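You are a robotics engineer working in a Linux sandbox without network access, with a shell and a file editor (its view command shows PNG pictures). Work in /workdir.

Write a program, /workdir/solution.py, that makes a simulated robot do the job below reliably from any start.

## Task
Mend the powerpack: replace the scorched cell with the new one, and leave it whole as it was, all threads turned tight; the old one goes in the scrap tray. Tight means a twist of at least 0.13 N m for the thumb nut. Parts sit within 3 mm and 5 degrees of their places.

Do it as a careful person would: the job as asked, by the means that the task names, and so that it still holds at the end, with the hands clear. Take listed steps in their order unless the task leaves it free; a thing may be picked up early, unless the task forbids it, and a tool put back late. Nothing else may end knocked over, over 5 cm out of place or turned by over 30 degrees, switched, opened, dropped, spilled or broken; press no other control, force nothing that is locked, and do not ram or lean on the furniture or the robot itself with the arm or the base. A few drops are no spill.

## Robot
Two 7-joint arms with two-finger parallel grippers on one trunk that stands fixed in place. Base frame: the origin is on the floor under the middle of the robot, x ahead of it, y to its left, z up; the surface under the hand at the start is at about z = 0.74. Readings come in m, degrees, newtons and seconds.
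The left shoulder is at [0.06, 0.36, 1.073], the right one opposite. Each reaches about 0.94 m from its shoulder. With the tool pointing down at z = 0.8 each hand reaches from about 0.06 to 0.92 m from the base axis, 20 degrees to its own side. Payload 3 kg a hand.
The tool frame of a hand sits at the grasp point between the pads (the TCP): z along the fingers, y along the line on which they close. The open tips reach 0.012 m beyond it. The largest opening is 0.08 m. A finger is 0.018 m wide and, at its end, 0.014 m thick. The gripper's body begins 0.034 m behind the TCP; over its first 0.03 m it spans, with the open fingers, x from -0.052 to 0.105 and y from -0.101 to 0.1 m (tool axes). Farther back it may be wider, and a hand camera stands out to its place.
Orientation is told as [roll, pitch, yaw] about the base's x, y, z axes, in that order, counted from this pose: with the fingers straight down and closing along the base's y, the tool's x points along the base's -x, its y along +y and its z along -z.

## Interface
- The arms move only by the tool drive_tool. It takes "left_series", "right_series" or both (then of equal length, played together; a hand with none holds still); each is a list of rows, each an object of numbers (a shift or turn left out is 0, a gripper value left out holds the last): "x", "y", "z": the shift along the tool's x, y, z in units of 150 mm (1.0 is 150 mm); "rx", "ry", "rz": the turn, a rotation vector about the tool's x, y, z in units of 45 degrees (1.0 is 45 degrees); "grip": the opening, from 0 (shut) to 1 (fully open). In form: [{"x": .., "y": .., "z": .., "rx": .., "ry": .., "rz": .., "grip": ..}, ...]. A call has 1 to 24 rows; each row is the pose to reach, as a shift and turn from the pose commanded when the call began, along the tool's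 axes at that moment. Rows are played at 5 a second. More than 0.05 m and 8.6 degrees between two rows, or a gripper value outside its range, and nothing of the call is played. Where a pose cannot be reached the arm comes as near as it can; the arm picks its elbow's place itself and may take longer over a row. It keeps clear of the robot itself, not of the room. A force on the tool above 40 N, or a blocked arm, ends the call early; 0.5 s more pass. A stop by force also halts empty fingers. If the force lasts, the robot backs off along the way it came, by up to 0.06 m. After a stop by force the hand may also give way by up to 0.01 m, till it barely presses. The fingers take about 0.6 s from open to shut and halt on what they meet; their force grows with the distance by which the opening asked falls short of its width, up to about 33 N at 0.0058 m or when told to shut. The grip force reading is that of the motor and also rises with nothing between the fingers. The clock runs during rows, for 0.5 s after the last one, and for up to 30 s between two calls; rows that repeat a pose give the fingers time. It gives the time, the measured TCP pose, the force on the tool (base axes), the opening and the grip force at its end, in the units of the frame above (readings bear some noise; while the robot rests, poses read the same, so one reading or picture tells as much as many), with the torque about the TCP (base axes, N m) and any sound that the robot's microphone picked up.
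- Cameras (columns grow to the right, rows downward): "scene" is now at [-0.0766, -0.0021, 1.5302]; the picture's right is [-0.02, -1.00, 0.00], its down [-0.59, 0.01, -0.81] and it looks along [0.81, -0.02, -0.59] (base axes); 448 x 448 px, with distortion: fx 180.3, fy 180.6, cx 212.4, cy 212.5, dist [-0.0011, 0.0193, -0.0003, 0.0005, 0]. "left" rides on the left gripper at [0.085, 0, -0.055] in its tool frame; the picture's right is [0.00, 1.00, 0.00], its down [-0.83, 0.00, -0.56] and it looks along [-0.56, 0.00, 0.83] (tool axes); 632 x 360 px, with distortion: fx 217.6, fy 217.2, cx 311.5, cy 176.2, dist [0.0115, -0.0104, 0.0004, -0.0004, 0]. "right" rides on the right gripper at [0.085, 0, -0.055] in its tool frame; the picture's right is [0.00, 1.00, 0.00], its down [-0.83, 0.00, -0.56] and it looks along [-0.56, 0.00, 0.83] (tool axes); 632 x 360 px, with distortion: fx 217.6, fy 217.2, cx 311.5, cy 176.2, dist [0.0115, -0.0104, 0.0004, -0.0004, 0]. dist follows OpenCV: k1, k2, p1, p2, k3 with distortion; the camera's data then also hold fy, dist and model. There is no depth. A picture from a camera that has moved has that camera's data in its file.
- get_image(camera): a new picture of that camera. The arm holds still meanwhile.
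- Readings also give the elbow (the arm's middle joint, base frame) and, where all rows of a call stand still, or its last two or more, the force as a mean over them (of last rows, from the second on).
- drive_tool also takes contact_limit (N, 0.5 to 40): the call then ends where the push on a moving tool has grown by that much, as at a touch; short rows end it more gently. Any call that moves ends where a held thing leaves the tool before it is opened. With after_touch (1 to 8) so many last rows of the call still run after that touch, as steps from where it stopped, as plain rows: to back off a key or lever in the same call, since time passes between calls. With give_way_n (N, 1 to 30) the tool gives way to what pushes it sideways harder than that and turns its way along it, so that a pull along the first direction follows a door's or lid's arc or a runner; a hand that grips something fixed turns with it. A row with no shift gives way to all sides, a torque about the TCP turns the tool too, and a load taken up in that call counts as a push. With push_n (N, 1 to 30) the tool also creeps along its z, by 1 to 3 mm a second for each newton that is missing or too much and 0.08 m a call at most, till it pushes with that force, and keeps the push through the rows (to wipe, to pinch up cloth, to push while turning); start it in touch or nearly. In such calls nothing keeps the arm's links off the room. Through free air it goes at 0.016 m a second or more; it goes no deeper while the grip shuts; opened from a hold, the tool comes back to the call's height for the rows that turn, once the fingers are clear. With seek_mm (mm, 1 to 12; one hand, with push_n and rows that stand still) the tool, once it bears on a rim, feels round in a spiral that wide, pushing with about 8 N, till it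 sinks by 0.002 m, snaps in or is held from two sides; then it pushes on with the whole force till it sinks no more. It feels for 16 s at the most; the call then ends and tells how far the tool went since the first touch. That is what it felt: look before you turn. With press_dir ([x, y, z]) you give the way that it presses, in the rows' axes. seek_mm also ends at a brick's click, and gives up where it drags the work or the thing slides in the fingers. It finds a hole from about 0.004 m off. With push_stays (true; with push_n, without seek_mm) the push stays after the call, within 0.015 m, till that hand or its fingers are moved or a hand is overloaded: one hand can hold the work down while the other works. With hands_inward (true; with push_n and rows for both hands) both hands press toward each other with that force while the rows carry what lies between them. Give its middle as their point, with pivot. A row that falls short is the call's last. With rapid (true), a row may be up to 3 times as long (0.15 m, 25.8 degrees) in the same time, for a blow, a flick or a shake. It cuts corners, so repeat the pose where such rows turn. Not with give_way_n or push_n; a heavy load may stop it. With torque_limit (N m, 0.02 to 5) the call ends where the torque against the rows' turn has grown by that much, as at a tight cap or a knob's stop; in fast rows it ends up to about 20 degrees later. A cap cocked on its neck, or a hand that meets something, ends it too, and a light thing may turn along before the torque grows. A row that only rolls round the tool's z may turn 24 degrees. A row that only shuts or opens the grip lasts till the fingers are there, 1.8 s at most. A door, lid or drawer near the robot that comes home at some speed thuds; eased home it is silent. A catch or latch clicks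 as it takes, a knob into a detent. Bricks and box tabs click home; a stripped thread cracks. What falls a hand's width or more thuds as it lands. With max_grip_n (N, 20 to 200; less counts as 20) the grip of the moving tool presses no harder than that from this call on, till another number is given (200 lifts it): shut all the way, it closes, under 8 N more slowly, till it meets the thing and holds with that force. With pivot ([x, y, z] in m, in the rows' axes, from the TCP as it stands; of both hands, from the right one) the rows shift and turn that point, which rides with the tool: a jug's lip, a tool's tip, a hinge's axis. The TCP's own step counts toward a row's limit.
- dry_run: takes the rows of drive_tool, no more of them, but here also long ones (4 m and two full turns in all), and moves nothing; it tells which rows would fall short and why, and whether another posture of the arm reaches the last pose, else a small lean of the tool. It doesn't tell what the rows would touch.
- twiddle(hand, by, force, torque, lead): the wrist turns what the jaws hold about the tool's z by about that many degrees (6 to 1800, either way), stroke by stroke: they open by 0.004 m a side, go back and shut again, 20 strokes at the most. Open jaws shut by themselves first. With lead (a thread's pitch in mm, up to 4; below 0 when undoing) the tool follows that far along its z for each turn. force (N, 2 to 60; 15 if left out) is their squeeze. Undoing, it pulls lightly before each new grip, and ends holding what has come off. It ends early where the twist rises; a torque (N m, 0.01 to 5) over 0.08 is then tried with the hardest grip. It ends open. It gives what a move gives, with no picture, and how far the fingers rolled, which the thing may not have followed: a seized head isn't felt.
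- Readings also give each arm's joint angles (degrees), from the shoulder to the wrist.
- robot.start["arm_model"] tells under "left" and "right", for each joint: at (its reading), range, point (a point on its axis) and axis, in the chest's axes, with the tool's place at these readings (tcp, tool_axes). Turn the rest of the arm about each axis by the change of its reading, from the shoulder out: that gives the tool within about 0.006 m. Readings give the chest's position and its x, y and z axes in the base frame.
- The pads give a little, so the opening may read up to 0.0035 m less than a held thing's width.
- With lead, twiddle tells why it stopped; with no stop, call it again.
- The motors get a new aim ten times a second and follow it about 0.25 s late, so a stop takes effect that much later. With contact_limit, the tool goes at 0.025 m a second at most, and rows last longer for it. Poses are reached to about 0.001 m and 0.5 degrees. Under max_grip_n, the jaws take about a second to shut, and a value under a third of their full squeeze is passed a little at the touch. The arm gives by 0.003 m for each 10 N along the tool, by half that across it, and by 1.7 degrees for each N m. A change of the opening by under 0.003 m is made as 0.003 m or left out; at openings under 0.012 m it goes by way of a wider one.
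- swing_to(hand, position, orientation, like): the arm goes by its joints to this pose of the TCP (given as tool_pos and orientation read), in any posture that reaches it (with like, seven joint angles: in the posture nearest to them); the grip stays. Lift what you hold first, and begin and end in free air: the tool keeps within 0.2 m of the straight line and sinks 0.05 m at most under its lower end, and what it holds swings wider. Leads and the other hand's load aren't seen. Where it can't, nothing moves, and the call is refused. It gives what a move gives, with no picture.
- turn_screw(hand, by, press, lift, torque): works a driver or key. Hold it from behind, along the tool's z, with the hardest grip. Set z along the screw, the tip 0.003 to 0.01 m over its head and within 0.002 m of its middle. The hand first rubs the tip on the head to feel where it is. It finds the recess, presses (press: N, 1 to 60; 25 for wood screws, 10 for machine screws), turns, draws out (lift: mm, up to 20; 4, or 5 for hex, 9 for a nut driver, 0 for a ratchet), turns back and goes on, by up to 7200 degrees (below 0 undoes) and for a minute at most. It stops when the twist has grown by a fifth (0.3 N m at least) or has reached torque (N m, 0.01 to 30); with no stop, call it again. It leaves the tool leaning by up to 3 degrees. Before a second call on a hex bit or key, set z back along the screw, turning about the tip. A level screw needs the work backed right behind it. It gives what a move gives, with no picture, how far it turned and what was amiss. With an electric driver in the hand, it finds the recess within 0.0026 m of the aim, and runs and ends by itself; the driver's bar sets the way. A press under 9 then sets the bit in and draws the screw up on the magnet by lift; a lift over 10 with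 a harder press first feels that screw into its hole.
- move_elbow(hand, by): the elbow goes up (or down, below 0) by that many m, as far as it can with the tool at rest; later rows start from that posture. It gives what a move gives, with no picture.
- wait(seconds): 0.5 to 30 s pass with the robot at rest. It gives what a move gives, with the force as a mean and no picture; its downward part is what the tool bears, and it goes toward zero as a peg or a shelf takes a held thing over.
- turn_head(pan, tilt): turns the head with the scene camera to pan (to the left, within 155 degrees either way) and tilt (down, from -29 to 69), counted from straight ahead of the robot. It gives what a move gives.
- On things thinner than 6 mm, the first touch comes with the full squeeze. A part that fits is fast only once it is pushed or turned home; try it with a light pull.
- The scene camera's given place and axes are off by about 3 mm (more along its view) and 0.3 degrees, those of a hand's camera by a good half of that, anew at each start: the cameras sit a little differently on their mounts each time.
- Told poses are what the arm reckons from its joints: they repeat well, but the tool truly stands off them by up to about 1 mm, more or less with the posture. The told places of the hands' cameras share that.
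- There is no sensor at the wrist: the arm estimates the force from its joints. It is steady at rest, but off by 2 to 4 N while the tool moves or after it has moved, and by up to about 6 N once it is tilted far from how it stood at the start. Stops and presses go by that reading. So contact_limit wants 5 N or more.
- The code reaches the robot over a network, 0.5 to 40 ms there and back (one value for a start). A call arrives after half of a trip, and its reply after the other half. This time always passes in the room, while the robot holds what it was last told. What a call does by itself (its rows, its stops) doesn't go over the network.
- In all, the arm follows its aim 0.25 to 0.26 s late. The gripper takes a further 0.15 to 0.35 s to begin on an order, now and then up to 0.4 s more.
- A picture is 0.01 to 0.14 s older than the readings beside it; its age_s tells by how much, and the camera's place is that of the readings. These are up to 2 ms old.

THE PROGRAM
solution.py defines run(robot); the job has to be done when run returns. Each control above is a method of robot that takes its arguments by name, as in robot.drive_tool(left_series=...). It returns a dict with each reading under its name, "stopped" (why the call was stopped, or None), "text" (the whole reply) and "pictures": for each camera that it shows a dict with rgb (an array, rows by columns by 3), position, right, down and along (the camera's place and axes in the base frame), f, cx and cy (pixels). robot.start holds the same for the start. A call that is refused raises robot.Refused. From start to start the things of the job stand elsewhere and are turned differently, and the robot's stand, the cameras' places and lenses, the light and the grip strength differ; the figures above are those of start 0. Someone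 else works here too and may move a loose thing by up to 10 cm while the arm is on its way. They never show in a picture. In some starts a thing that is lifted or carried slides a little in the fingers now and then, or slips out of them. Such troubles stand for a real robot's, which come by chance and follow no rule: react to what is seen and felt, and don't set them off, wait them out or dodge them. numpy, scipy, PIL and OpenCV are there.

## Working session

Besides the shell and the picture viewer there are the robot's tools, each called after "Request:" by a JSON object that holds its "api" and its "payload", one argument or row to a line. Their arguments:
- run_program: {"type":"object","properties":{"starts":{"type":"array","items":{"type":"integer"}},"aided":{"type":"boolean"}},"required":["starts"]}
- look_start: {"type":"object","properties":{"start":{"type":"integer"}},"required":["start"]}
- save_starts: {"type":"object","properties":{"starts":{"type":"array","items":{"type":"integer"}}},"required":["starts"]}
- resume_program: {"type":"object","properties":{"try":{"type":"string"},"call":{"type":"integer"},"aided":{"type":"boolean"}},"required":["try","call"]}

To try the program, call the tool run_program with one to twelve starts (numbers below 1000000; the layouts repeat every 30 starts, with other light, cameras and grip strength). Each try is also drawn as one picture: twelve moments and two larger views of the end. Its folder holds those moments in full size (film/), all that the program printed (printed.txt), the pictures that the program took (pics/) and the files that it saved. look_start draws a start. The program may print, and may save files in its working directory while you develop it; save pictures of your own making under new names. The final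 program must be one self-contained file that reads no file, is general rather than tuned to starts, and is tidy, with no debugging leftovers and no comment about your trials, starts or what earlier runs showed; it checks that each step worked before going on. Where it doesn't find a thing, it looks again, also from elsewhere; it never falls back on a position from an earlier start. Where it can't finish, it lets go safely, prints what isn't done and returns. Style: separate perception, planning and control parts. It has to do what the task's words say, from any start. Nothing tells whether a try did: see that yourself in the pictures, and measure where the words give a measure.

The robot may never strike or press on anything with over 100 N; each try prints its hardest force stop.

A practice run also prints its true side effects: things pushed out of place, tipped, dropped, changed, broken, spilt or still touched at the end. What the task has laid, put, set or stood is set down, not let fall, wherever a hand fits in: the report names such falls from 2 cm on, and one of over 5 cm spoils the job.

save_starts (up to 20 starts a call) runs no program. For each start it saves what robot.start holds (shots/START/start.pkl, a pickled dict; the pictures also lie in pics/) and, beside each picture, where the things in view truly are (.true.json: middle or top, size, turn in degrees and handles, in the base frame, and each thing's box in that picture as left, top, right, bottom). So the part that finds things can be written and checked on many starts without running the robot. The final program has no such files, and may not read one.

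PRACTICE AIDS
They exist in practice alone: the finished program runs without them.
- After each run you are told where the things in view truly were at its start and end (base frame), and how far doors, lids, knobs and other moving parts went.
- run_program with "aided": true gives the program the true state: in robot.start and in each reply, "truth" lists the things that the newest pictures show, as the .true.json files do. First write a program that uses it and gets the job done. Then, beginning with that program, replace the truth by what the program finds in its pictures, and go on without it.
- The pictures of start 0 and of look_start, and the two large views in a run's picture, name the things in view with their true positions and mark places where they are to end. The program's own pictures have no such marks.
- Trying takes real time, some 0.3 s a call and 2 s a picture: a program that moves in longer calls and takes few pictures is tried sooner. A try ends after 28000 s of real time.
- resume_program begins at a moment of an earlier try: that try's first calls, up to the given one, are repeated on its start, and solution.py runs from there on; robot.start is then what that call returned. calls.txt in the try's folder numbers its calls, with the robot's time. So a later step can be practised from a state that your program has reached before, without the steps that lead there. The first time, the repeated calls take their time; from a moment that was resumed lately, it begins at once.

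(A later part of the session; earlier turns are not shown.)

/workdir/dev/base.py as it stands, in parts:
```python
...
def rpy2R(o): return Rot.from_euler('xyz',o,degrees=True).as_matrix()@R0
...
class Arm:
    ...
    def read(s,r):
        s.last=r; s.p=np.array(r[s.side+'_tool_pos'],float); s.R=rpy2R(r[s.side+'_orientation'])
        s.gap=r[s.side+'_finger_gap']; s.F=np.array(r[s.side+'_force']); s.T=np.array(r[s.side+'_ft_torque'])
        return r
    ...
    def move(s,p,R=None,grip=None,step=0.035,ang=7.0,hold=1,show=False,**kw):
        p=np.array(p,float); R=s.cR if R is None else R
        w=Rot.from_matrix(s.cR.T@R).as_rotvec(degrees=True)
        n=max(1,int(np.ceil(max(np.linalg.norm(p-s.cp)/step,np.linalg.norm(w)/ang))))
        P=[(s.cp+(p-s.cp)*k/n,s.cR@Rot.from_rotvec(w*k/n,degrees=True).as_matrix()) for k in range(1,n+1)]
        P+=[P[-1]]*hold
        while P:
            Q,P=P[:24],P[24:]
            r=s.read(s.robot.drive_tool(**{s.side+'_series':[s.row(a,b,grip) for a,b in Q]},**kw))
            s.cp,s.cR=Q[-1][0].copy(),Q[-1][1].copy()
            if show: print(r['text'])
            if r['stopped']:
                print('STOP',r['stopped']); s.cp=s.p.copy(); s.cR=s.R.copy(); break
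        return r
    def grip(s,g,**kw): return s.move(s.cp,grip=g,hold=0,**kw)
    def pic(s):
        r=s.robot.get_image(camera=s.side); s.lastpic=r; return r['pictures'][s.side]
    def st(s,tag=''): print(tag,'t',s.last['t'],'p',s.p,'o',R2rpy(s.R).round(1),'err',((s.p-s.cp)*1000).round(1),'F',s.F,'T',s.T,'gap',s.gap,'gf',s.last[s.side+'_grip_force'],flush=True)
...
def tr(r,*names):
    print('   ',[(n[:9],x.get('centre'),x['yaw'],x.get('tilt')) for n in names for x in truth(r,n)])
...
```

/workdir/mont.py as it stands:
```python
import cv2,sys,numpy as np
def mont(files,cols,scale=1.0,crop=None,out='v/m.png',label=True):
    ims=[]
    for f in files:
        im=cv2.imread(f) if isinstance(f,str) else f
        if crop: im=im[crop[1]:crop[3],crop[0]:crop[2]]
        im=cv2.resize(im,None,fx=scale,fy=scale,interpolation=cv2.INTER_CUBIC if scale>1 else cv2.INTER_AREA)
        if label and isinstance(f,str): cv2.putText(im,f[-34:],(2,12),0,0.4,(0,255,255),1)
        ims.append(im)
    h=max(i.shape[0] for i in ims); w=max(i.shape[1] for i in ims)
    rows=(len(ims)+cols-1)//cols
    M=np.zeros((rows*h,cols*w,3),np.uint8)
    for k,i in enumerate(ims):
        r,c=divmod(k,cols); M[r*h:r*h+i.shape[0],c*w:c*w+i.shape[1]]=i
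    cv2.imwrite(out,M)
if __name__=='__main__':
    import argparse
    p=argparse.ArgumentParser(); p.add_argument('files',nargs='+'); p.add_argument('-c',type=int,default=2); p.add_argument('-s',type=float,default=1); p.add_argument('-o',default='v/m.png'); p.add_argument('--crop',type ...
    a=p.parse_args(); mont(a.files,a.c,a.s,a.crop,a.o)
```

Request:
{"api": "run_program", "payload": {
  "starts": [1],
  "aided": true
}}

```text
start 1: the program ran to its end; ended at 215 s after 139 calls; force stops 0; side effects: none; picture: runs/008_start1/film.png
truly, at the start (base frame, m): cell frame middle [0.563, -0.045, 0.81], turned -90.0 degrees; contact lid middle [0.563, -0.045, 0.822], turned -90.0 degrees; battery cell middle [0.563, -0.011, 0.781], turned -90.0 degrees; battery cell middle [0.563, -0.034, 0.781], turned -90.0 degrees; new cell middle [0.443, 0.103, 0.773], turned 100.0 degrees; battery cell middle [0.563, -0.079, 0.781], turned -90.0 degrees; thumb nut middle [0.563, 0.018, 0.836], turned -90.0 degrees; thumb nut middle [0.563, -0.108, 0.836], turned -90.0 degrees; scorched cell middle [0.563, -0.056, 0.781], turned -90.0 degrees; scrap tray top [0.585, -0.195, 0.744], turned -90.0 degrees; swab tube middle [0.47, -0.294, 0.785], turned -90.0 degrees; lens fluid bottle middle [0.48, -0.347, 0.774], turned -90.0 degrees; red lens brush middle [0.38, -0.312, 0.788], turned -90.0 degrees; air blower middle [0.385, -0.377, 0.798], turned -90.0 degrees; putty pot middle [0.475, -0.417, 0.769], turned -90.0 degrees; cleaning caddy middle [0.483, -0.372, 0.752], turned -90.0 degrees
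truly, at the end (base frame, m): cell frame middle [0.556, -0.039, 0.81], turned -95.0 degrees; contact lid middle [0.556, -0.039, 0.822], turned -95.0 degrees; new cell middle [0.443, 0.103, 0.773], turned 100.0 degrees; thumb nut middle [0.41, -0.14, 0.746], turned -47.0 degrees; thumb nut middle [0.469, -0.141, 0.746], turned 153.0 degrees; scrap tray top [0.585, -0.195, 0.744], turned -90.0 degrees; powerpack base middle [0.556, -0.039, 0.79], turned -95.0 degrees; cell stand middle [0.563, 0.105, 0.751], turned -90.0 degrees; scrap tray middle [0.585, -0.195, 0.752], turned -90.0 degrees; orange keycap middle [0.594, 0.192, 0.745], turned -90.0 degrees; swab tube middle [0.47, -0.294, 0.785], turned -90.0 degrees; grey keycap middle [0.646, 0.192, 0.745], turned -97.0 degrees; powerpack leaflet middle [0.857, -0.002, 0.873], turned -90.0 degrees; grey keycap middle [0.594, 0.24, 0.745], turned -90.0 degrees; orange keycap middle [0.646, 0.24, 0.745], turned -97.0 degrees; lens fluid bottle middle [0.48, -0.347, 0.774], turned -90.0 degrees
0), ('thumb nut', [0.469, -0.141, 0.746], 153.0, 0)]
turned t 150.1 p [0.5604 0.0235 0.8461] o [   0.4   -0.1 -134.7] err [-1.6  2.5  0.8] F [-1.5 -0.5  2. ] T [-0.07 -0.1   0.13] gap 0.0195 gf 45.0
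turned t 158.9 p [0.5609 0.0228 0.8467] o [   0.2   -0.1 -134.7] err [-1.1  1.8  0.8] F [-1.5  0.1  2.5] T [-0.13 -0.25  0.  ] gap 0.0195 gf 45.3
turned t 167.4 p [0.5603 0.0227 0.8471] o [   0.3    0.  -134.4] err [-1.7  1.7  0.6] F [-1.1  0.6  3.2] T [ 0.   -0.07  0.18] gap 0.0195 gf 45.3
    [('thumb nut', [0.561, 0.023, 0.84], 90.0, 0), ('thumb nut', [0.469, -0.141, 0.746], 153.0, 0)]
turned t 175.6 p [0.5607 0.0233 0.8473] o [   0.3   -0.1 -134.5] err [-1.3  2.3  0.2] F [-1.1 -1.3 -0.5] T [ 0.05 -0.24  0.03] gap 0.0195 gf 44.8
turned t 184.0 p [0.5604 0.0234 0.8487] o [   0.2    0.  -134.5] err [-1.6  2.4  1. ] F [-3.7 -2.2  3. ] T [ 0.14 -0.1   0.04] gap 0.0195 gf 45.2
turned t 192.4 p [0.5615 0.0231 0.8481] o [   0.3   -0.1 -134.6] err [-0.5  2.1 -0.2] F [-2.6  0.   0. ] T [-0.19 -0.09  0.07] gap 0.0195 gf 44.7
    [('thumb nut', [0.562, 0.024, 0.841], -179.0, 0), ('thumb nut', [0.469, -0.141, 0.746], 153.0, 0)]
turned t 201.0 p [0.5613 0.0232 0.8482] o [   0.4   -0.1 -134.6] err [-0.7  2.2 -0.3] F [-1.6 -0.2  0.1] T [-0.08 -0.22  0.2 ] gap 0.0195 gf 44.6
lifted t 202.7 p [0.5614 0.0233 0.8683] o [   0.4   -0.1 -134.6] err [-0.6  2.3 -0.2] F [-1.3 -0.2 -0.3] T [-0.15 -0.28  0.01] gap 0.0195 gf 45.3
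    [('thumb nut', [0.562, 0.023, 0.861], 88.0, 0), ('thumb nut', [0.469, -0.141, 0.746], 153.0, 0)]
    [('thumb nut', [0.561, 0.022, 0.861], -46.0, 1), ('thumb nut', [0.469, -0.141, 0.746], 153.0, 0)]
STOP stopped in row 5 (right hand): the force on the tool changed by as much as was asked; the commanded pose now lies on the row's line, as far along as the tool got
down t 209.8 p [ 0.4101 -0.1393  0.7534] o [ 0.1  0.3 90.3] err [0. 0. 0.] F [-1.8 -0.5  0.4] T [-0.05 -0.34  0.19] gap 0.0195 gf 44.2
    ["right joints allow a turn about the tool's z of: [220.0, -200.0]", "stopped in row 5 (right hand): the force on the tool changed by as much as was asked; the commanded pose now lies on the row's line, as far along as the tool got"]
 t 210.8 p [ 0.4101 -0.1393  0.7534] o [ 0.1  0.4 90.3] err [0. 0. 0.] F [-1.5 -0.4  0. ] T [-0.05 -0.35  0.18] gap 0.0397 gf 0.0
    [('thumb nut', [0.41, -0.14, 0.746], -47.0, 0), ('thumb nut', [0.469, -0.141, 0.746], 153.0, 0)]
    [('contact l', [0.556, -0.039, 0.822], -95.0, 0), ('powerpack', [0.556, -0.039, 0.79], -95.0, 0)]
```

```bash
cd /workdir; d=$(ls -d runs/* | tail -1); cat $d/printed.txt; tail -1 $d/calls.txt
```

```text
turned t 13.3 p [ 0.5624 -0.1081  0.8437] o [ -0.2   0.1 180. ] err [-0.6 -0.1  0.2] F [-0.4  0.2  0.1] T [-0.16 -0.01  0.12] gap 0.0201 gf 44.5
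turned t 20.1 p [ 0.5631 -0.1084  0.8443] o [   0.1    0.  -179.9] err [ 0.1 -0.4  0.4] F [-0.2  0.   0.5] T [-0.07 -0.04  0.02] gap 0.0201 gf 44.8
turned t 27.4 p [ 0.5635 -0.1078  0.8449] o [   0.1    0.1 -179.9] err [0.5 0.2 0.6] F [ 0.9 -1.8  0.4] T [ 0.03 -0.1   0.03] gap 0.0201 gf 45.3
    [('thumb nut', [0.562, 0.018, 0.836], -90.0, 0), ('thumb nut', [0.563, -0.108, 0.837], 91.0, 0)]
turned t 34.2 p [ 0.5626 -0.1078  0.845 ] o [ -0.1   0.  180. ] err [-0.4  0.2  0.3] F [-1.2 -0.7  1.4] T [-0.02  0.    0.05] gap 0.0201 gf 44.9
turned t 41.3 p [ 0.563  -0.1083  0.8454] o [   0.     0.1 -179.9] err [ 0.  -0.3  0.3] F [-1.  -1.4  2. ] T [-0.12 -0.11  0.15] gap 0.0201 gf 45.1
turned t 48.1 p [ 0.5631 -0.108   0.846 ] o [  0.1   0.  179.9] err [0.1 0.  0.5] F [ 1.1 -0.7 -1.3] T [-0.14 -0.07  0.11] gap 0.0201 gf 45.0
    [('thumb nut', [0.562, 0.018, 0.836], -90.0, 0), ('thumb nut', [0.562, -0.108, 0.839], -89.0, 0)]
turned t 55.1 p [ 0.5624 -0.1084  0.8464] o [   0.1   -0.  -179.8] err [-0.6 -0.4  0.5] F [-2.2  0.1  3.9] T [-0.12 -0.18 -0.02] gap 0.0201 gf 44.8
turned t 62.1 p [ 0.5626 -0.1084  0.8466] o [   0.1    0.1 -179.8] err [-0.4 -0.4  0.3] F [-1.   0.   1.1] T [-0.16 -0.05  0.03] gap 0.0201 gf 44.9
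turned t 68.6 p [ 0.5632 -0.1086  0.8472] o [   0.     0.  -179.9] err [ 0.2 -0.6  0.5] F [-0.6 -0.6  1.9] T [-0.17 -0.07  0.15] gap 0.0201 gf 44.9
    [('thumb nut', [0.562, 0.018, 0.836], -89.0, 0), ('thumb nut', [0.564, -0.108, 0.84], 92.0, 0)]
turned t 75.8 p [ 0.5632 -0.1084  0.8474] o [  0.    0.2 180. ] err [ 0.2 -0.4  0.3] F [ 0.7  1.  -0.8] T [-0.14  0.11  0.05] gap 0.0201 gf 44.4
turned t 82.6 p [ 0.5621 -0.1084  0.8481] o [   0.2    0.1 -179.7] err [-0.9 -0.4  0.6] F [0.  0.3 1.1] T [-0.19  0.05  0.12] gap 0.0201 gf 45.2
turned t 89.4 p [ 0.5624 -0.1083  0.8486] o [   0.1    0.1 -179.7] err [-0.6 -0.3  0.7] F [-0.2 -0.8  1.9] T [ 0.01 -0.02 -0.04] gap 0.0201 gf 45.0
    [('thumb nut', [0.562, 0.018, 0.836], -90.0, 0), ('thumb nut', [0.563, -0.108, 0.841], -87.0, 0)]
turned t 96.4 p [ 0.563  -0.1082  0.8486] o [   0.     0.  -179.9] err [ 0.  -0.2  0.3] F [-0.7  0.3 -0.7] T [-0.1  -0.25  0.09] gap 0.0198 gf 45.0
turned t 103.4 p [ 0.563  -0.1081  0.8484] o [ -0.1  -0.2 179.7] err [ 0.  -0.1 -0.1] F [ 0.1 -0.1 -0.5] T [-0.06  0.02  0.1 ] gap 0.0201 gf 45.6
lifted t 105.1 p [ 0.5629 -0.1083  0.8687] o [ -0.1  -0.2 179.7] err [-0.1 -0.3  0.2] F [-0.6 -1.4 -1. ] T [ 0.13 -0.14 -0.11] gap 0.0201 gf 44.7
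    [('thumb nut', [0.562, 0.018, 0.836], -90.0, 0), ('thumb nut', [0.563, -0.108, 0.861], -90.0, 0)]
    [('thumb nut', [0.562, 0.018, 0.836], -90.0, 0), ('thumb nut', [0.563, -0.108, 0.861], 154.0, 0)]
STOP stopped in row 3 (right hand): the force on the tool changed by as much as was asked; the commanded pose now lies on the row's line, as far along as the tool got
down t 110.6 p [ 0.4695 -0.1412  0.7596] o [ 0.1 -0.4 89.6] err [0. 0. 0.] F [-0.7 -2.2 -3.2] T [ 0.03 -0.21 -0.13] gap 0.0198 gf 44.6
    ["right joints allow a turn about the tool's z of: [230.0, -190.0]", "stopped in row 3 (right hand): the force on the tool changed by as much as was asked; the commanded pose now lies on the row's line, as far along as the tool got"]
 t 111.8 p [ 0.4693 -0.1409  0.76  ] o [ 0.2 -0.3 89.6] err [-0.2  0.3  0.4] F [-0.7 -2.3 -3. ] T [ 0.04 -0.22 -0.2 ] gap 0.04 gf 0.0
    [('thumb nut', [0.562, 0.021, 0.836], -90.0, 0), ('thumb nut', [0.469, -0.141, 0.746], 153.0, 0)]
turned t 125.0 p [0.5613 0.0242 0.8438] o [   0.5    0.  -134.6] err [-0.7  3.2  0.3] F [-2.3  4.   0.8] T [-0.36 -0.18  0.07] gap 0.0195 gf 45.4
turned t 133.1 p [0.5609 0.0228 0.8446] o [   0.1   -0.2 -134.6] err [-1.1  1.8  0.5] F [-2.5  0.3  2.1] T [-0.17 -0.14  0.23] gap 0.0195 gf 45.0
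turned t 141.5 p [0.5613 0.0236 0.8451] o [   0.3   -0.1 -134.5] err [-0.7  2.6  0.4] F [-2.2 -1.2  3.3] T [ 0.09 -0.19  0.19] gap 0.0195 gf 44.6
    [('thumb nut', [0.561, 0.024, 0.838], 0.0, 0), ('thumb nut', [0.469, -0.141, 0.746], 153.0, 0)]
turned t 150.1 p [0.5604 0.0235 0.8461] o [   0.4   -0.1 -134.7] err [-1.6  2.5  0.8] F [-1.5 -0.5  2. ] T [-0.07 -0.1   0.13] gap 0.0195 gf 45.0
turned t 158.9 p [0.5609 0.0228 0.8467] o [   0.2   -0.1 -134.7] err [-1.1  1.8  0.8] F [-1.5  0.1  2.5] T [-0.13 -0.25  0.  ] gap 0.0195 gf 45.3
turned t 167.4 p [0.5603 0.0227 0.8471] o [   0.3    0.  -134.4] err [-1.7  1.7  0.6] F [-1.1  0.6  3.2] T [ 0.   -0.07  0.18] gap 0.0195 gf 45.3
    [('thumb nut', [0.561, 0.023, 0.84], 90.0, 0), ('thumb nut', [0.469, -0.141, 0.746], 153.0, 0)]
turned t 175.6 p [0.5607 0.0233 0.8473] o [   0.3   -0.1 -134.5] err [-1.3  2.3  0.2] F [-1.1 -1.3 -0.5] T [ 0.05 -0.24  0.03] gap 0.0195 gf 44.8
turned t 184.0 p [0.5604 0.0234 0.8487] o [   0.2    0.  -134.5] err [-1.6  2.4  1. ] F [-3.7 -2.2  3. ] T [ 0.14 -0.1   0.04] gap 0.0195 gf 45.2
turned t 192.4 p [0.5615 0.0231 0.8481] o [   0.3   -0.1 -134.6] err [-0.5  2.1 -0.2] F [-2.6  0.   0. ] T [-0.19 -0.09  0.07] gap 0.0195 gf 44.7
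    [('thumb nut', [0.562, 0.024, 0.841], -179.0, 0), ('thumb nut', [0.469, -0.141, 0.746], 153.0, 0)]
turned t 201.0 p [0.5613 0.0232 0.8482] o [   0.4   -0.1 -134.6] err [-0.7  2.2 -0.3] F [-1.6 -0.2  0.1] T [-0.08 -0.22  0.2 ] gap 0.0195 gf 44.6
lifted t 202.7 p [0.5614 0.0233 0.8683] o [   0.4   -0.1 -134.6] err [-0.6  2.3 -0.2] F [-1.3 -0.2 -0.3] T [-0.15 -0.28  0.01] gap 0.0195 gf 45.3
    [('thumb nut', [0.562, 0.023, 0.861], 88.0, 0), ('thumb nut', [0.469, -0.141, 0.746], 153.0, 0)]
    [('thumb nut', [0.561, 0.022, 0.861], -46.0, 1), ('thumb nut', [0.469, -0.141, 0.746], 153.0, 0)]
STOP stopped in row 5 (right hand): the force on the tool changed by as much as was asked; the commanded pose now lies on the row's line, as far along as the tool got
down t 209.8 p [ 0.4101 -0.1393  0.7534] o [ 0.1  0.3 90.3] err [0. 0. 0.] F [-1.8 -0.5  0.4] T [-0.05 -0.34  0.19] gap 0.0195 gf 44.2
    ["right joints allow a turn about the tool's z of: [220.0, -200.0]", "stopped in row 5 (right hand): the force on the tool changed by as much as was asked; the commanded pose now lies on the row's line, as far along as the tool got"]
 t 210.8 p [ 0.4101 -0.1393  0.7534] o [ 0.1  0.4 90.3] err [0. 0. 0.] F [-1.5 -0.4  0. ] T [-0.05 -0.35  0.18] gap 0.0397 gf 0.0
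    [('thumb nut', [0.41, -0.14, 0.746], -47.0, 0), ('thumb nut', [0.469, -0.141, 0.746], 153.0, 0)]
    [('contact l', [0.556, -0.039, 0.822], -95.0, 0), ('powerpack', [0.556, -0.039, 0.79], -95.0, 0)]
139 215.3 s get_image
```

```bash
cd /workdir; python3 - <<'E'
s=open('dev/base.py').read()
s=s.replace("""            s.cp,s.cR=Q[-1][0].copy(),Q[-1][1].copy()
""","""            p0=s.cp; s.cp,s.cR=Q[-1][0].copy(),Q[-1][1].copy()
""").replace("""print('STOP',r['stopped']); s.cp=s.p.copy(); s.cR=s.R.copy(); break""","""print('STOP',r['stopped'][:100]); u=(s.cp-p0)/max(1e-9,np.linalg.norm(s.cp-p0)); s.cp=p0+u*(u@(s.p-p0)); break""")
s=s.replace("    def grip(s,g","""    def sync(s,p,o):
        r=s.read(s.robot.swing_to(hand=s.side,position=[float(x) for x in p],orientation=[float(x) for x in o],like=list(s.last[s.side+'_joint angles'])))
        s.cp=np.array(p,float); s.cR=rpy2R(o); return r
    def grip(s,g""")
open('dev/base.py','w').write(s)
E
cat > dev/e5.py <<'E'
def take(a,xy,z,park,zp,name):
    Y=rpy2R([0,0,85])
    a.move([*xy,0.89],Y,grip=0.07); a.pic()
    a.move([*xy,z],step=0.015); a.st('at'); a.pic(); a.grip(0); a.st('shut'); a.pic()
    for dz in (0.005,0.015,0.03,0.06):
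        a.move([*xy,z+dz],step=0.004); a.st('up'); tr(a.last,name)
    a.pic(); tr(a.lastpic,name,'powerpack base','cell frame')
    if park is None: return
    a.move([*park,z+0.06],rpy2R([0,0,90])); a.move([*park,zp+0.01]);  a.move([*park,zp-0.004],contact_limit=6,step=0.004); a.st('down'); a.pic()
    a.grip(0.07); a.move([*park,0.80]); a.pic(); tr(a.lastpic,name); a.move([*park,0.89])
def run(robot):
    a=Arm(robot,'right')
    a.sync([0.556,-0.039,0.89],[0,0,90]); a.st(); print(a.last['text'])
    take(a,(0.556,-0.039),0.8285,(0.35,-0.03),0.7535,'contact lid')
    take(a,(0.556,-0.039),0.819,(0.41,-0.03),0.753,'cell frame')
    for p,o in [([0.556,-0.039,0.87],[0,0,85]),([0.556,-0.01,0.87],[0,0,85]),([0.56,-0.04,0.88],[0,0,0]),([0.60,-0.04,0.87],[0,0,0]),([0.51,-0.04,0.87],[0,-15,0]),([0.35,-0.03,0.87],[0,0,0]),([0.45,-0.03,0.84],[0,0,0])]:
        a.move([*a.cp[:2],0.88]); a.move([*p[:2],0.88],rpy2R(o)); a.move(p); a.pic()
    tr(a.lastpic,'scorched cell','battery cell','powerpack base')
    a.move([0.556,-0.039,0.89],rpy2R([0,0,85])); a.pic()
    tr(a.lastpic,'scorched cell','battery cell','powerpack base')
E
cat dev/base.py dev/e5.py > solution.py
```

```text
(no output)
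```

Request:
{"api": "resume_program", "payload": {
  "try": "008_start1",
  "call": 138,
  "aided": true
}}

```text
start 1: the program ran to its end; ended at 284 s after 69 calls; force stops 1, the hardest at 40 N; side effects: none; picture: runs/009_start1/film.png
truly, at the start (base frame, m): cell frame middle [0.563, -0.045, 0.81], turned -90.0 degrees; contact lid middle [0.563, -0.045, 0.822], turned -90.0 degrees; battery cell middle [0.563, -0.011, 0.781], turned -90.0 degrees; battery cell middle [0.563, -0.034, 0.781], turned -90.0 degrees; new cell middle [0.443, 0.103, 0.773], turned 100.0 degrees; battery cell middle [0.563, -0.079, 0.781], turned -90.0 degrees; thumb nut middle [0.563, 0.018, 0.836], turned -90.0 degrees; thumb nut middle [0.563, -0.108, 0.836], turned -90.0 degrees; scorched cell middle [0.563, -0.056, 0.781], turned -90.0 degrees; scrap tray top [0.585, -0.195, 0.744], turned -90.0 degrees; swab tube middle [0.47, -0.294, 0.785], turned -90.0 degrees; lens fluid bottle middle [0.48, -0.347, 0.774], turned -90.0 degrees; red lens brush middle [0.38, -0.312, 0.788], turned -90.0 degrees; air blower middle [0.385, -0.377, 0.798], turned -90.0 degrees; putty pot middle [0.475, -0.417, 0.769], turned -90.0 degrees; cleaning caddy middle [0.483, -0.372, 0.752], turned -90.0 degrees
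truly, at the end (base frame, m): cell frame middle [0.35, -0.031, 0.744], turned -90.0 degrees; contact lid middle [0.35, -0.031, 0.756], turned -90.0 degrees; battery cell middle [0.559, -0.005, 0.781], turned -95.0 degrees; battery cell middle [0.409, -0.02, 0.773], turned -90.0 degrees; new cell middle [0.443, 0.103, 0.773], turned 100.0 degrees; battery cell middle [0.553, -0.073, 0.781], turned -95.0 degrees; thumb nut middle [0.41, -0.14, 0.746], turned -47.0 degrees; thumb nut middle [0.469, -0.141, 0.746], turned 153.0 degrees; scorched cell middle [0.41, -0.042, 0.773], turned -90.0 degrees; scrap tray top [0.585, -0.195, 0.744], turned -90.0 degrees; powerpack base middle [0.556, -0.039, 0.79], turned -95.0 degrees; cell stand middle [0.563, 0.105, 0.751], turned -90.0 degrees; scrap tray middle [0.585, -0.195, 0.752], turned -90.0 degrees; orange keycap middle [0.594, 0.192, 0.745], turned -90.0 degrees; grey keycap middle [0.646, 0.192, 0.745], turned -97.0 degrees; swab tube middle [0.47, -0.294, 0.785], turned -90.0 degrees
-95.0, 0), ('powerpack', [0.556, -0.039, 0.79], -95.0, 0), ('cell fram', [0.556, -0.04, 0.871], -95.0, 0)]
STOP stopped in row 2 (right hand): the force on the tool changed by as much as was asked; the commanded 
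down t 231.4 p [ 0.35   -0.0304  0.7624] o [ 0.  -0.1 90.1] err [ 0.  -0.4  0. ] F [-0.7 -0.4 -0.7] T [ 0.03 -0.16  0.05] gap 0.0434 gf 45.6
    [('contact l', [0.35, -0.031, 0.756], -90.0, 0)]
at t 239.1 p [ 0.556  -0.0392  0.8188] o [ 0.  -0.1 84.9] err [ 0.  -0.2 -0.2] F [-0.5  0.1 -1.8] T [-0.12 -0.17  0.24] gap 0.0704 gf 0.0
shut t 240.7 p [ 0.556  -0.0392  0.8189] o [-0.1 -0.1 84.9] err [ 0.  -0.2 -0.1] F [-0.3  0.3 -1.7] T [-0.11 -0.2   0.22] gap 0.0161 gf 44.7
up t 241.9 p [ 0.5558 -0.0388  0.8242] o [-0.1 -0.1 84.9] err [-0.2  0.2  0.2] F [-0.6 -0.7 -3.5] T [-0.04 -0.07 -0.03] gap 0.0161 gf 44.6
    [('cell fram', [0.35, -0.031, 0.744], -90.0, 0)]
up t 243.2 p [ 0.5557 -0.0388  0.8341] o [-0.1 -0.1 84.9] err [-0.3  0.2  0.1] F [-1.9 -0.6 -1.8] T [-0.01 -0.24 -0.05] gap 0.0161 gf 45.0
    [('cell fram', [0.35, -0.031, 0.744], -90.0, 0)]
up t 244.8 p [ 0.5559 -0.039   0.8491] o [ 0.  -0.1 84.9] err [-0.1  0.   0.1] F [-0.9 -2.  -1.9] T [ 0.08 -0.06 -0.07] gap 0.0161 gf 44.9
    [('cell fram', [0.35, -0.031, 0.744], -90.0, 0)]
up t 247.1 p [ 0.5564 -0.0392  0.8792] o [ 0.  -0.1 84.9] err [ 0.4 -0.2  0.2] F [-0.1  0.4 -2.4] T [-0.2  -0.12 -0.14] gap 0.0161 gf 44.2
    [('cell fram', [0.35, -0.031, 0.744], -90.0, 0)]
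    [('cell fram', [0.35, -0.031, 0.744], -90.0, 0), ('powerpack', [0.556, -0.039, 0.79], -95.0, 0), ('cell fram', [0.35, -0.031, 0.744], -90.0, 0)]
STOP stopped in row 4 (right hand): the force on the tool passed its limit at 40 N (the readings are from
STOP stopped in row 2 (right hand): the force on the tool changed by as much as was asked; the commanded 
down t 251.2 p [ 0.4106 -0.0294  0.8101] o [ 0.1 -0.1 89.9] err [0.6 0.6 0. ] F [-1.2 -0.5  1.3] T [-0.01 -0.25  0.06] gap 0.0158 gf 44.9
    [('cell fram', [0.35, -0.031, 0.744], -90.0, 0)]
    [('scorched ', [0.41, -0.042, 0.773], -90.0, 0), ('battery c', [0.559, -0.005, 0.781], -95.0, 0), ('battery c', [0.409, -0.02, 0.773], -90.0, 0), ('battery c', [0.553, -0.073, 0.781], -95.0, 0), ('powerpack', [0.556, -0.039, 0.79], -95.0, 0)]
    [('scorched ', [0.41, -0.042, 0.773], -90.0, 0), ('battery c', [0.559, -0.005, 0.781], -95.0, 0), ('battery c', [0.409, -0.02, 0.773], -90.0, 0), ('battery c', [0.553, -0.073, 0.781], -95.0, 0), ('powerpack', [0.556, -0.039, 0.79], -95.0, 0)]
```

```bash
cd /workdir; d=$(ls -d runs/* | tail -1); grep -v ^left $d/printed.txt; tail -1 $d/calls.txt; ls $d/pics/*.png
```

```text
 t 216.0 p [ 0.5563 -0.0386  0.8902] o [ 0.  -0.1 90.2] err [0.3 0.4 0.2] F [-0.4 -1.  -1.2] T [ 0.12 -0.16  0.01] gap 0.0698 gf 0.1
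t: 216.0
right_tool_pos: [0.5563, -0.0386, 0.8902]
right_orientation: [0.0, -0.1, 90.2]
right_force: [-0.4, -1.0, -1.2]
right_ft_torque: [0.12, -0.16, 0.01]
right_finger_gap: 0.0698
right_grip_force: 0.1
right_joint angles: [10.3, 23.2, 23.1, 118.1, -13.5, 41.1, -48.2]
right_elbow: [0.245, -0.293, 1.334]
chest position: [-0.0, 0.0001, 1.0729]
chest axes: [[1.0, 0.0, 0.0], [0.0, 1.0, 0.0], [0.0, 0.0, 1.0]]
head pan, tilt: [-7.2, 59.7]
at t 218.8 p [ 0.5561 -0.0387  0.8286] o [-0.  -0.1 85.1] err [0.1 0.3 0.1] F [-0.8 -0.8 -0.3] T [-0.08 -0.21  0.2 ] gap 0.0698 gf 0.2
shut t 220.5 p [ 0.5561 -0.0387  0.8284] o [-0.  -0.1 85.1] err [ 0.1  0.3 -0.1] F [-0.9 -0.9 -0.4] T [-0.08 -0.22  0.21] gap 0.0434 gf 45.1
up t 221.7 p [ 0.5557 -0.0388  0.8331] o [-0.  -0.1 85.1] err [-0.3  0.2 -0.4] F [-1.  -0.1 -3.5] T [-0.17 -0.08  0.  ] gap 0.0434 gf 45.0
    [('contact l', [0.556, -0.039, 0.827], -95.0, 0)]
up t 223.0 p [ 0.5557 -0.0389  0.8433] o [-0.  -0.1 85.1] err [-0.3  0.1 -0.2] F [-0.5  0.7 -4. ] T [-0.13  0.03  0.04] gap 0.0434 gf 45.5
    [('contact l', [0.556, -0.04, 0.837], -95.0, 0)]
up t 224.6 p [ 0.5557 -0.0392  0.8582] o [-0.  -0.2 85.1] err [-0.3 -0.2 -0.3] F [ 0.8  0.4 -2.8] T [-0.1   0.01 -0.11] gap 0.0434 gf 44.9
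    [('contact l', [0.556, -0.04, 0.852], -95.0, 0)]
up t 226.9 p [ 0.5558 -0.0393  0.8885] o [-0.  -0.2 85.1] err [-0.2 -0.3 -0. ] F [ 0.4 -0.2 -2.1] T [-0.08 -0.09 -0.01] gap 0.0434 gf 45.2
    [('contact l', [0.556, -0.04, 0.883], -95.0, 0)]
    [('contact l', [0.556, -0.04, 0.883], -95.0, 0), ('powerpack', [0.556, -0.039, 0.79], -95.0, 0), ('cell fram', [0.556, -0.04, 0.871], -95.0, 0)]
STOP stopped in row 2 (right hand): the force on the tool changed by as much as was asked; the commanded 
down t 231.4 p [ 0.35   -0.0304  0.7624] o [ 0.  -0.1 90.1] err [ 0.  -0.4  0. ] F [-0.7 -0.4 -0.7] T [ 0.03 -0.16  0.05] gap 0.0434 gf 45.6
    [('contact l', [0.35, -0.031, 0.756], -90.0, 0)]
at t 239.1 p [ 0.556  -0.0392  0.8188] o [ 0.  -0.1 84.9] err [ 0.  -0.2 -0.2] F [-0.5  0.1 -1.8] T [-0.12 -0.17  0.24] gap 0.0704 gf 0.0
shut t 240.7 p [ 0.556  -0.0392  0.8189] o [-0.1 -0.1 84.9] err [ 0.  -0.2 -0.1] F [-0.3  0.3 -1.7] T [-0.11 -0.2   0.22] gap 0.0161 gf 44.7
up t 241.9 p [ 0.5558 -0.0388  0.8242] o [-0.1 -0.1 84.9] err [-0.2  0.2  0.2] F [-0.6 -0.7 -3.5] T [-0.04 -0.07 -0.03] gap 0.0161 gf 44.6
    [('cell fram', [0.35, -0.031, 0.744], -90.0, 0)]
up t 243.2 p [ 0.5557 -0.0388  0.8341] o [-0.1 -0.1 84.9] err [-0.3  0.2  0.1] F [-1.9 -0.6 -1.8] T [-0.01 -0.24 -0.05] gap 0.0161 gf 45.0
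    [('cell fram', [0.35, -0.031, 0.744], -90.0, 0)]
up t 244.8 p [ 0.5559 -0.039   0.8491] o [ 0.  -0.1 84.9] err [-0.1  0.   0.1] F [-0.9 -2.  -1.9] T [ 0.08 -0.06 -0.07] gap 0.0161 gf 44.9
    [('cell fram', [0.35, -0.031, 0.744], -90.0, 0)]
up t 247.1 p [ 0.5564 -0.0392  0.8792] o [ 0.  -0.1 84.9] err [ 0.4 -0.2  0.2] F [-0.1  0.4 -2.4] T [-0.2  -0.12 -0.14] gap 0.0161 gf 44.2
    [('cell fram', [0.35, -0.031, 0.744], -90.0, 0)]
    [('cell fram', [0.35, -0.031, 0.744], -90.0, 0), ('powerpack', [0.556, -0.039, 0.79], -95.0, 0), ('cell fram', [0.35, -0.031, 0.744], -90.0, 0)]
STOP stopped in row 4 (right hand): the force on the tool passed its limit at 40 N (the readings are from
STOP stopped in row 2 (right hand): the force on the tool changed by as much as was asked; the commanded 
down t 251.2 p [ 0.4106 -0.0294  0.8101] o [ 0.1 -0.1 89.9] err [0.6 0.6 0. ] F [-1.2 -0.5  1.3] T [-0.01 -0.25  0.06] gap 0.0158 gf 44.9
    [('cell fram', [0.35, -0.031, 0.744], -90.0, 0)]
    [('scorched ', [0.41, -0.042, 0.773], -90.0, 0), ('battery c', [0.559, -0.005, 0.781], -95.0, 0), ('battery c', [0.409, -0.02, 0.773], -90.0, 0), ('battery c', [0.553, -0.073, 0.781], -95.0, 0), ('powerpack', [0.556, -0.039, 0.79], -95.0, 0)]
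    [('scorched ', [0.41, -0.042, 0.773], -90.0, 0), ('battery c', [0.559, -0.005, 0.781], -95.0, 0), ('battery c', [0.409, -0.02, 0.773], -90.0, 0), ('battery c', [0.553, -0.073, 0.781], -95.0, 0), ('powerpack', [0.556, -0.039, 0.79], -95.0, 0)]
207 283.9 s get_image
runs/009_start1/pics/170_right.png
runs/009_start1/pics/172_right.png
runs/009_start1/pics/174_right.png
runs/009_start1/pics/180_right.png
runs/009_start1/pics/184_right.png
runs/009_start1/pics/187_right.png
runs/009_start1/pics/191_right.png
runs/009_start1/pics/193_right.png
runs/009_start1/pics/195_right.png
runs/009_start1/pics/200_right.png
runs/009_start1/pics/205_right.png
runs/009_start1/pics/208_right.png
runs/009_start1/pics/213_right.png
runs/009_start1/pics/217_right.png
runs/009_start1/pics/222_right.png
runs/009_start1/pics/226_right.png
runs/009_start1/pics/230_right.png
runs/009_start1/pics/234_right.png
runs/009_start1/pics/239_right.png
runs/009_start1/pics/241_right.png
```

```bash
cd /workdir; d=runs/009_start1/pics; python3 mont.py $d/{170,174,180,184,187,191}_right.png -c 2 -s 1.5 -o v/a.png; python3 mont.py $d/{213,217,222,226,230,239}_right.png -c 2 -s 1.5 -o v/b.png
```

```text
(no output)
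```

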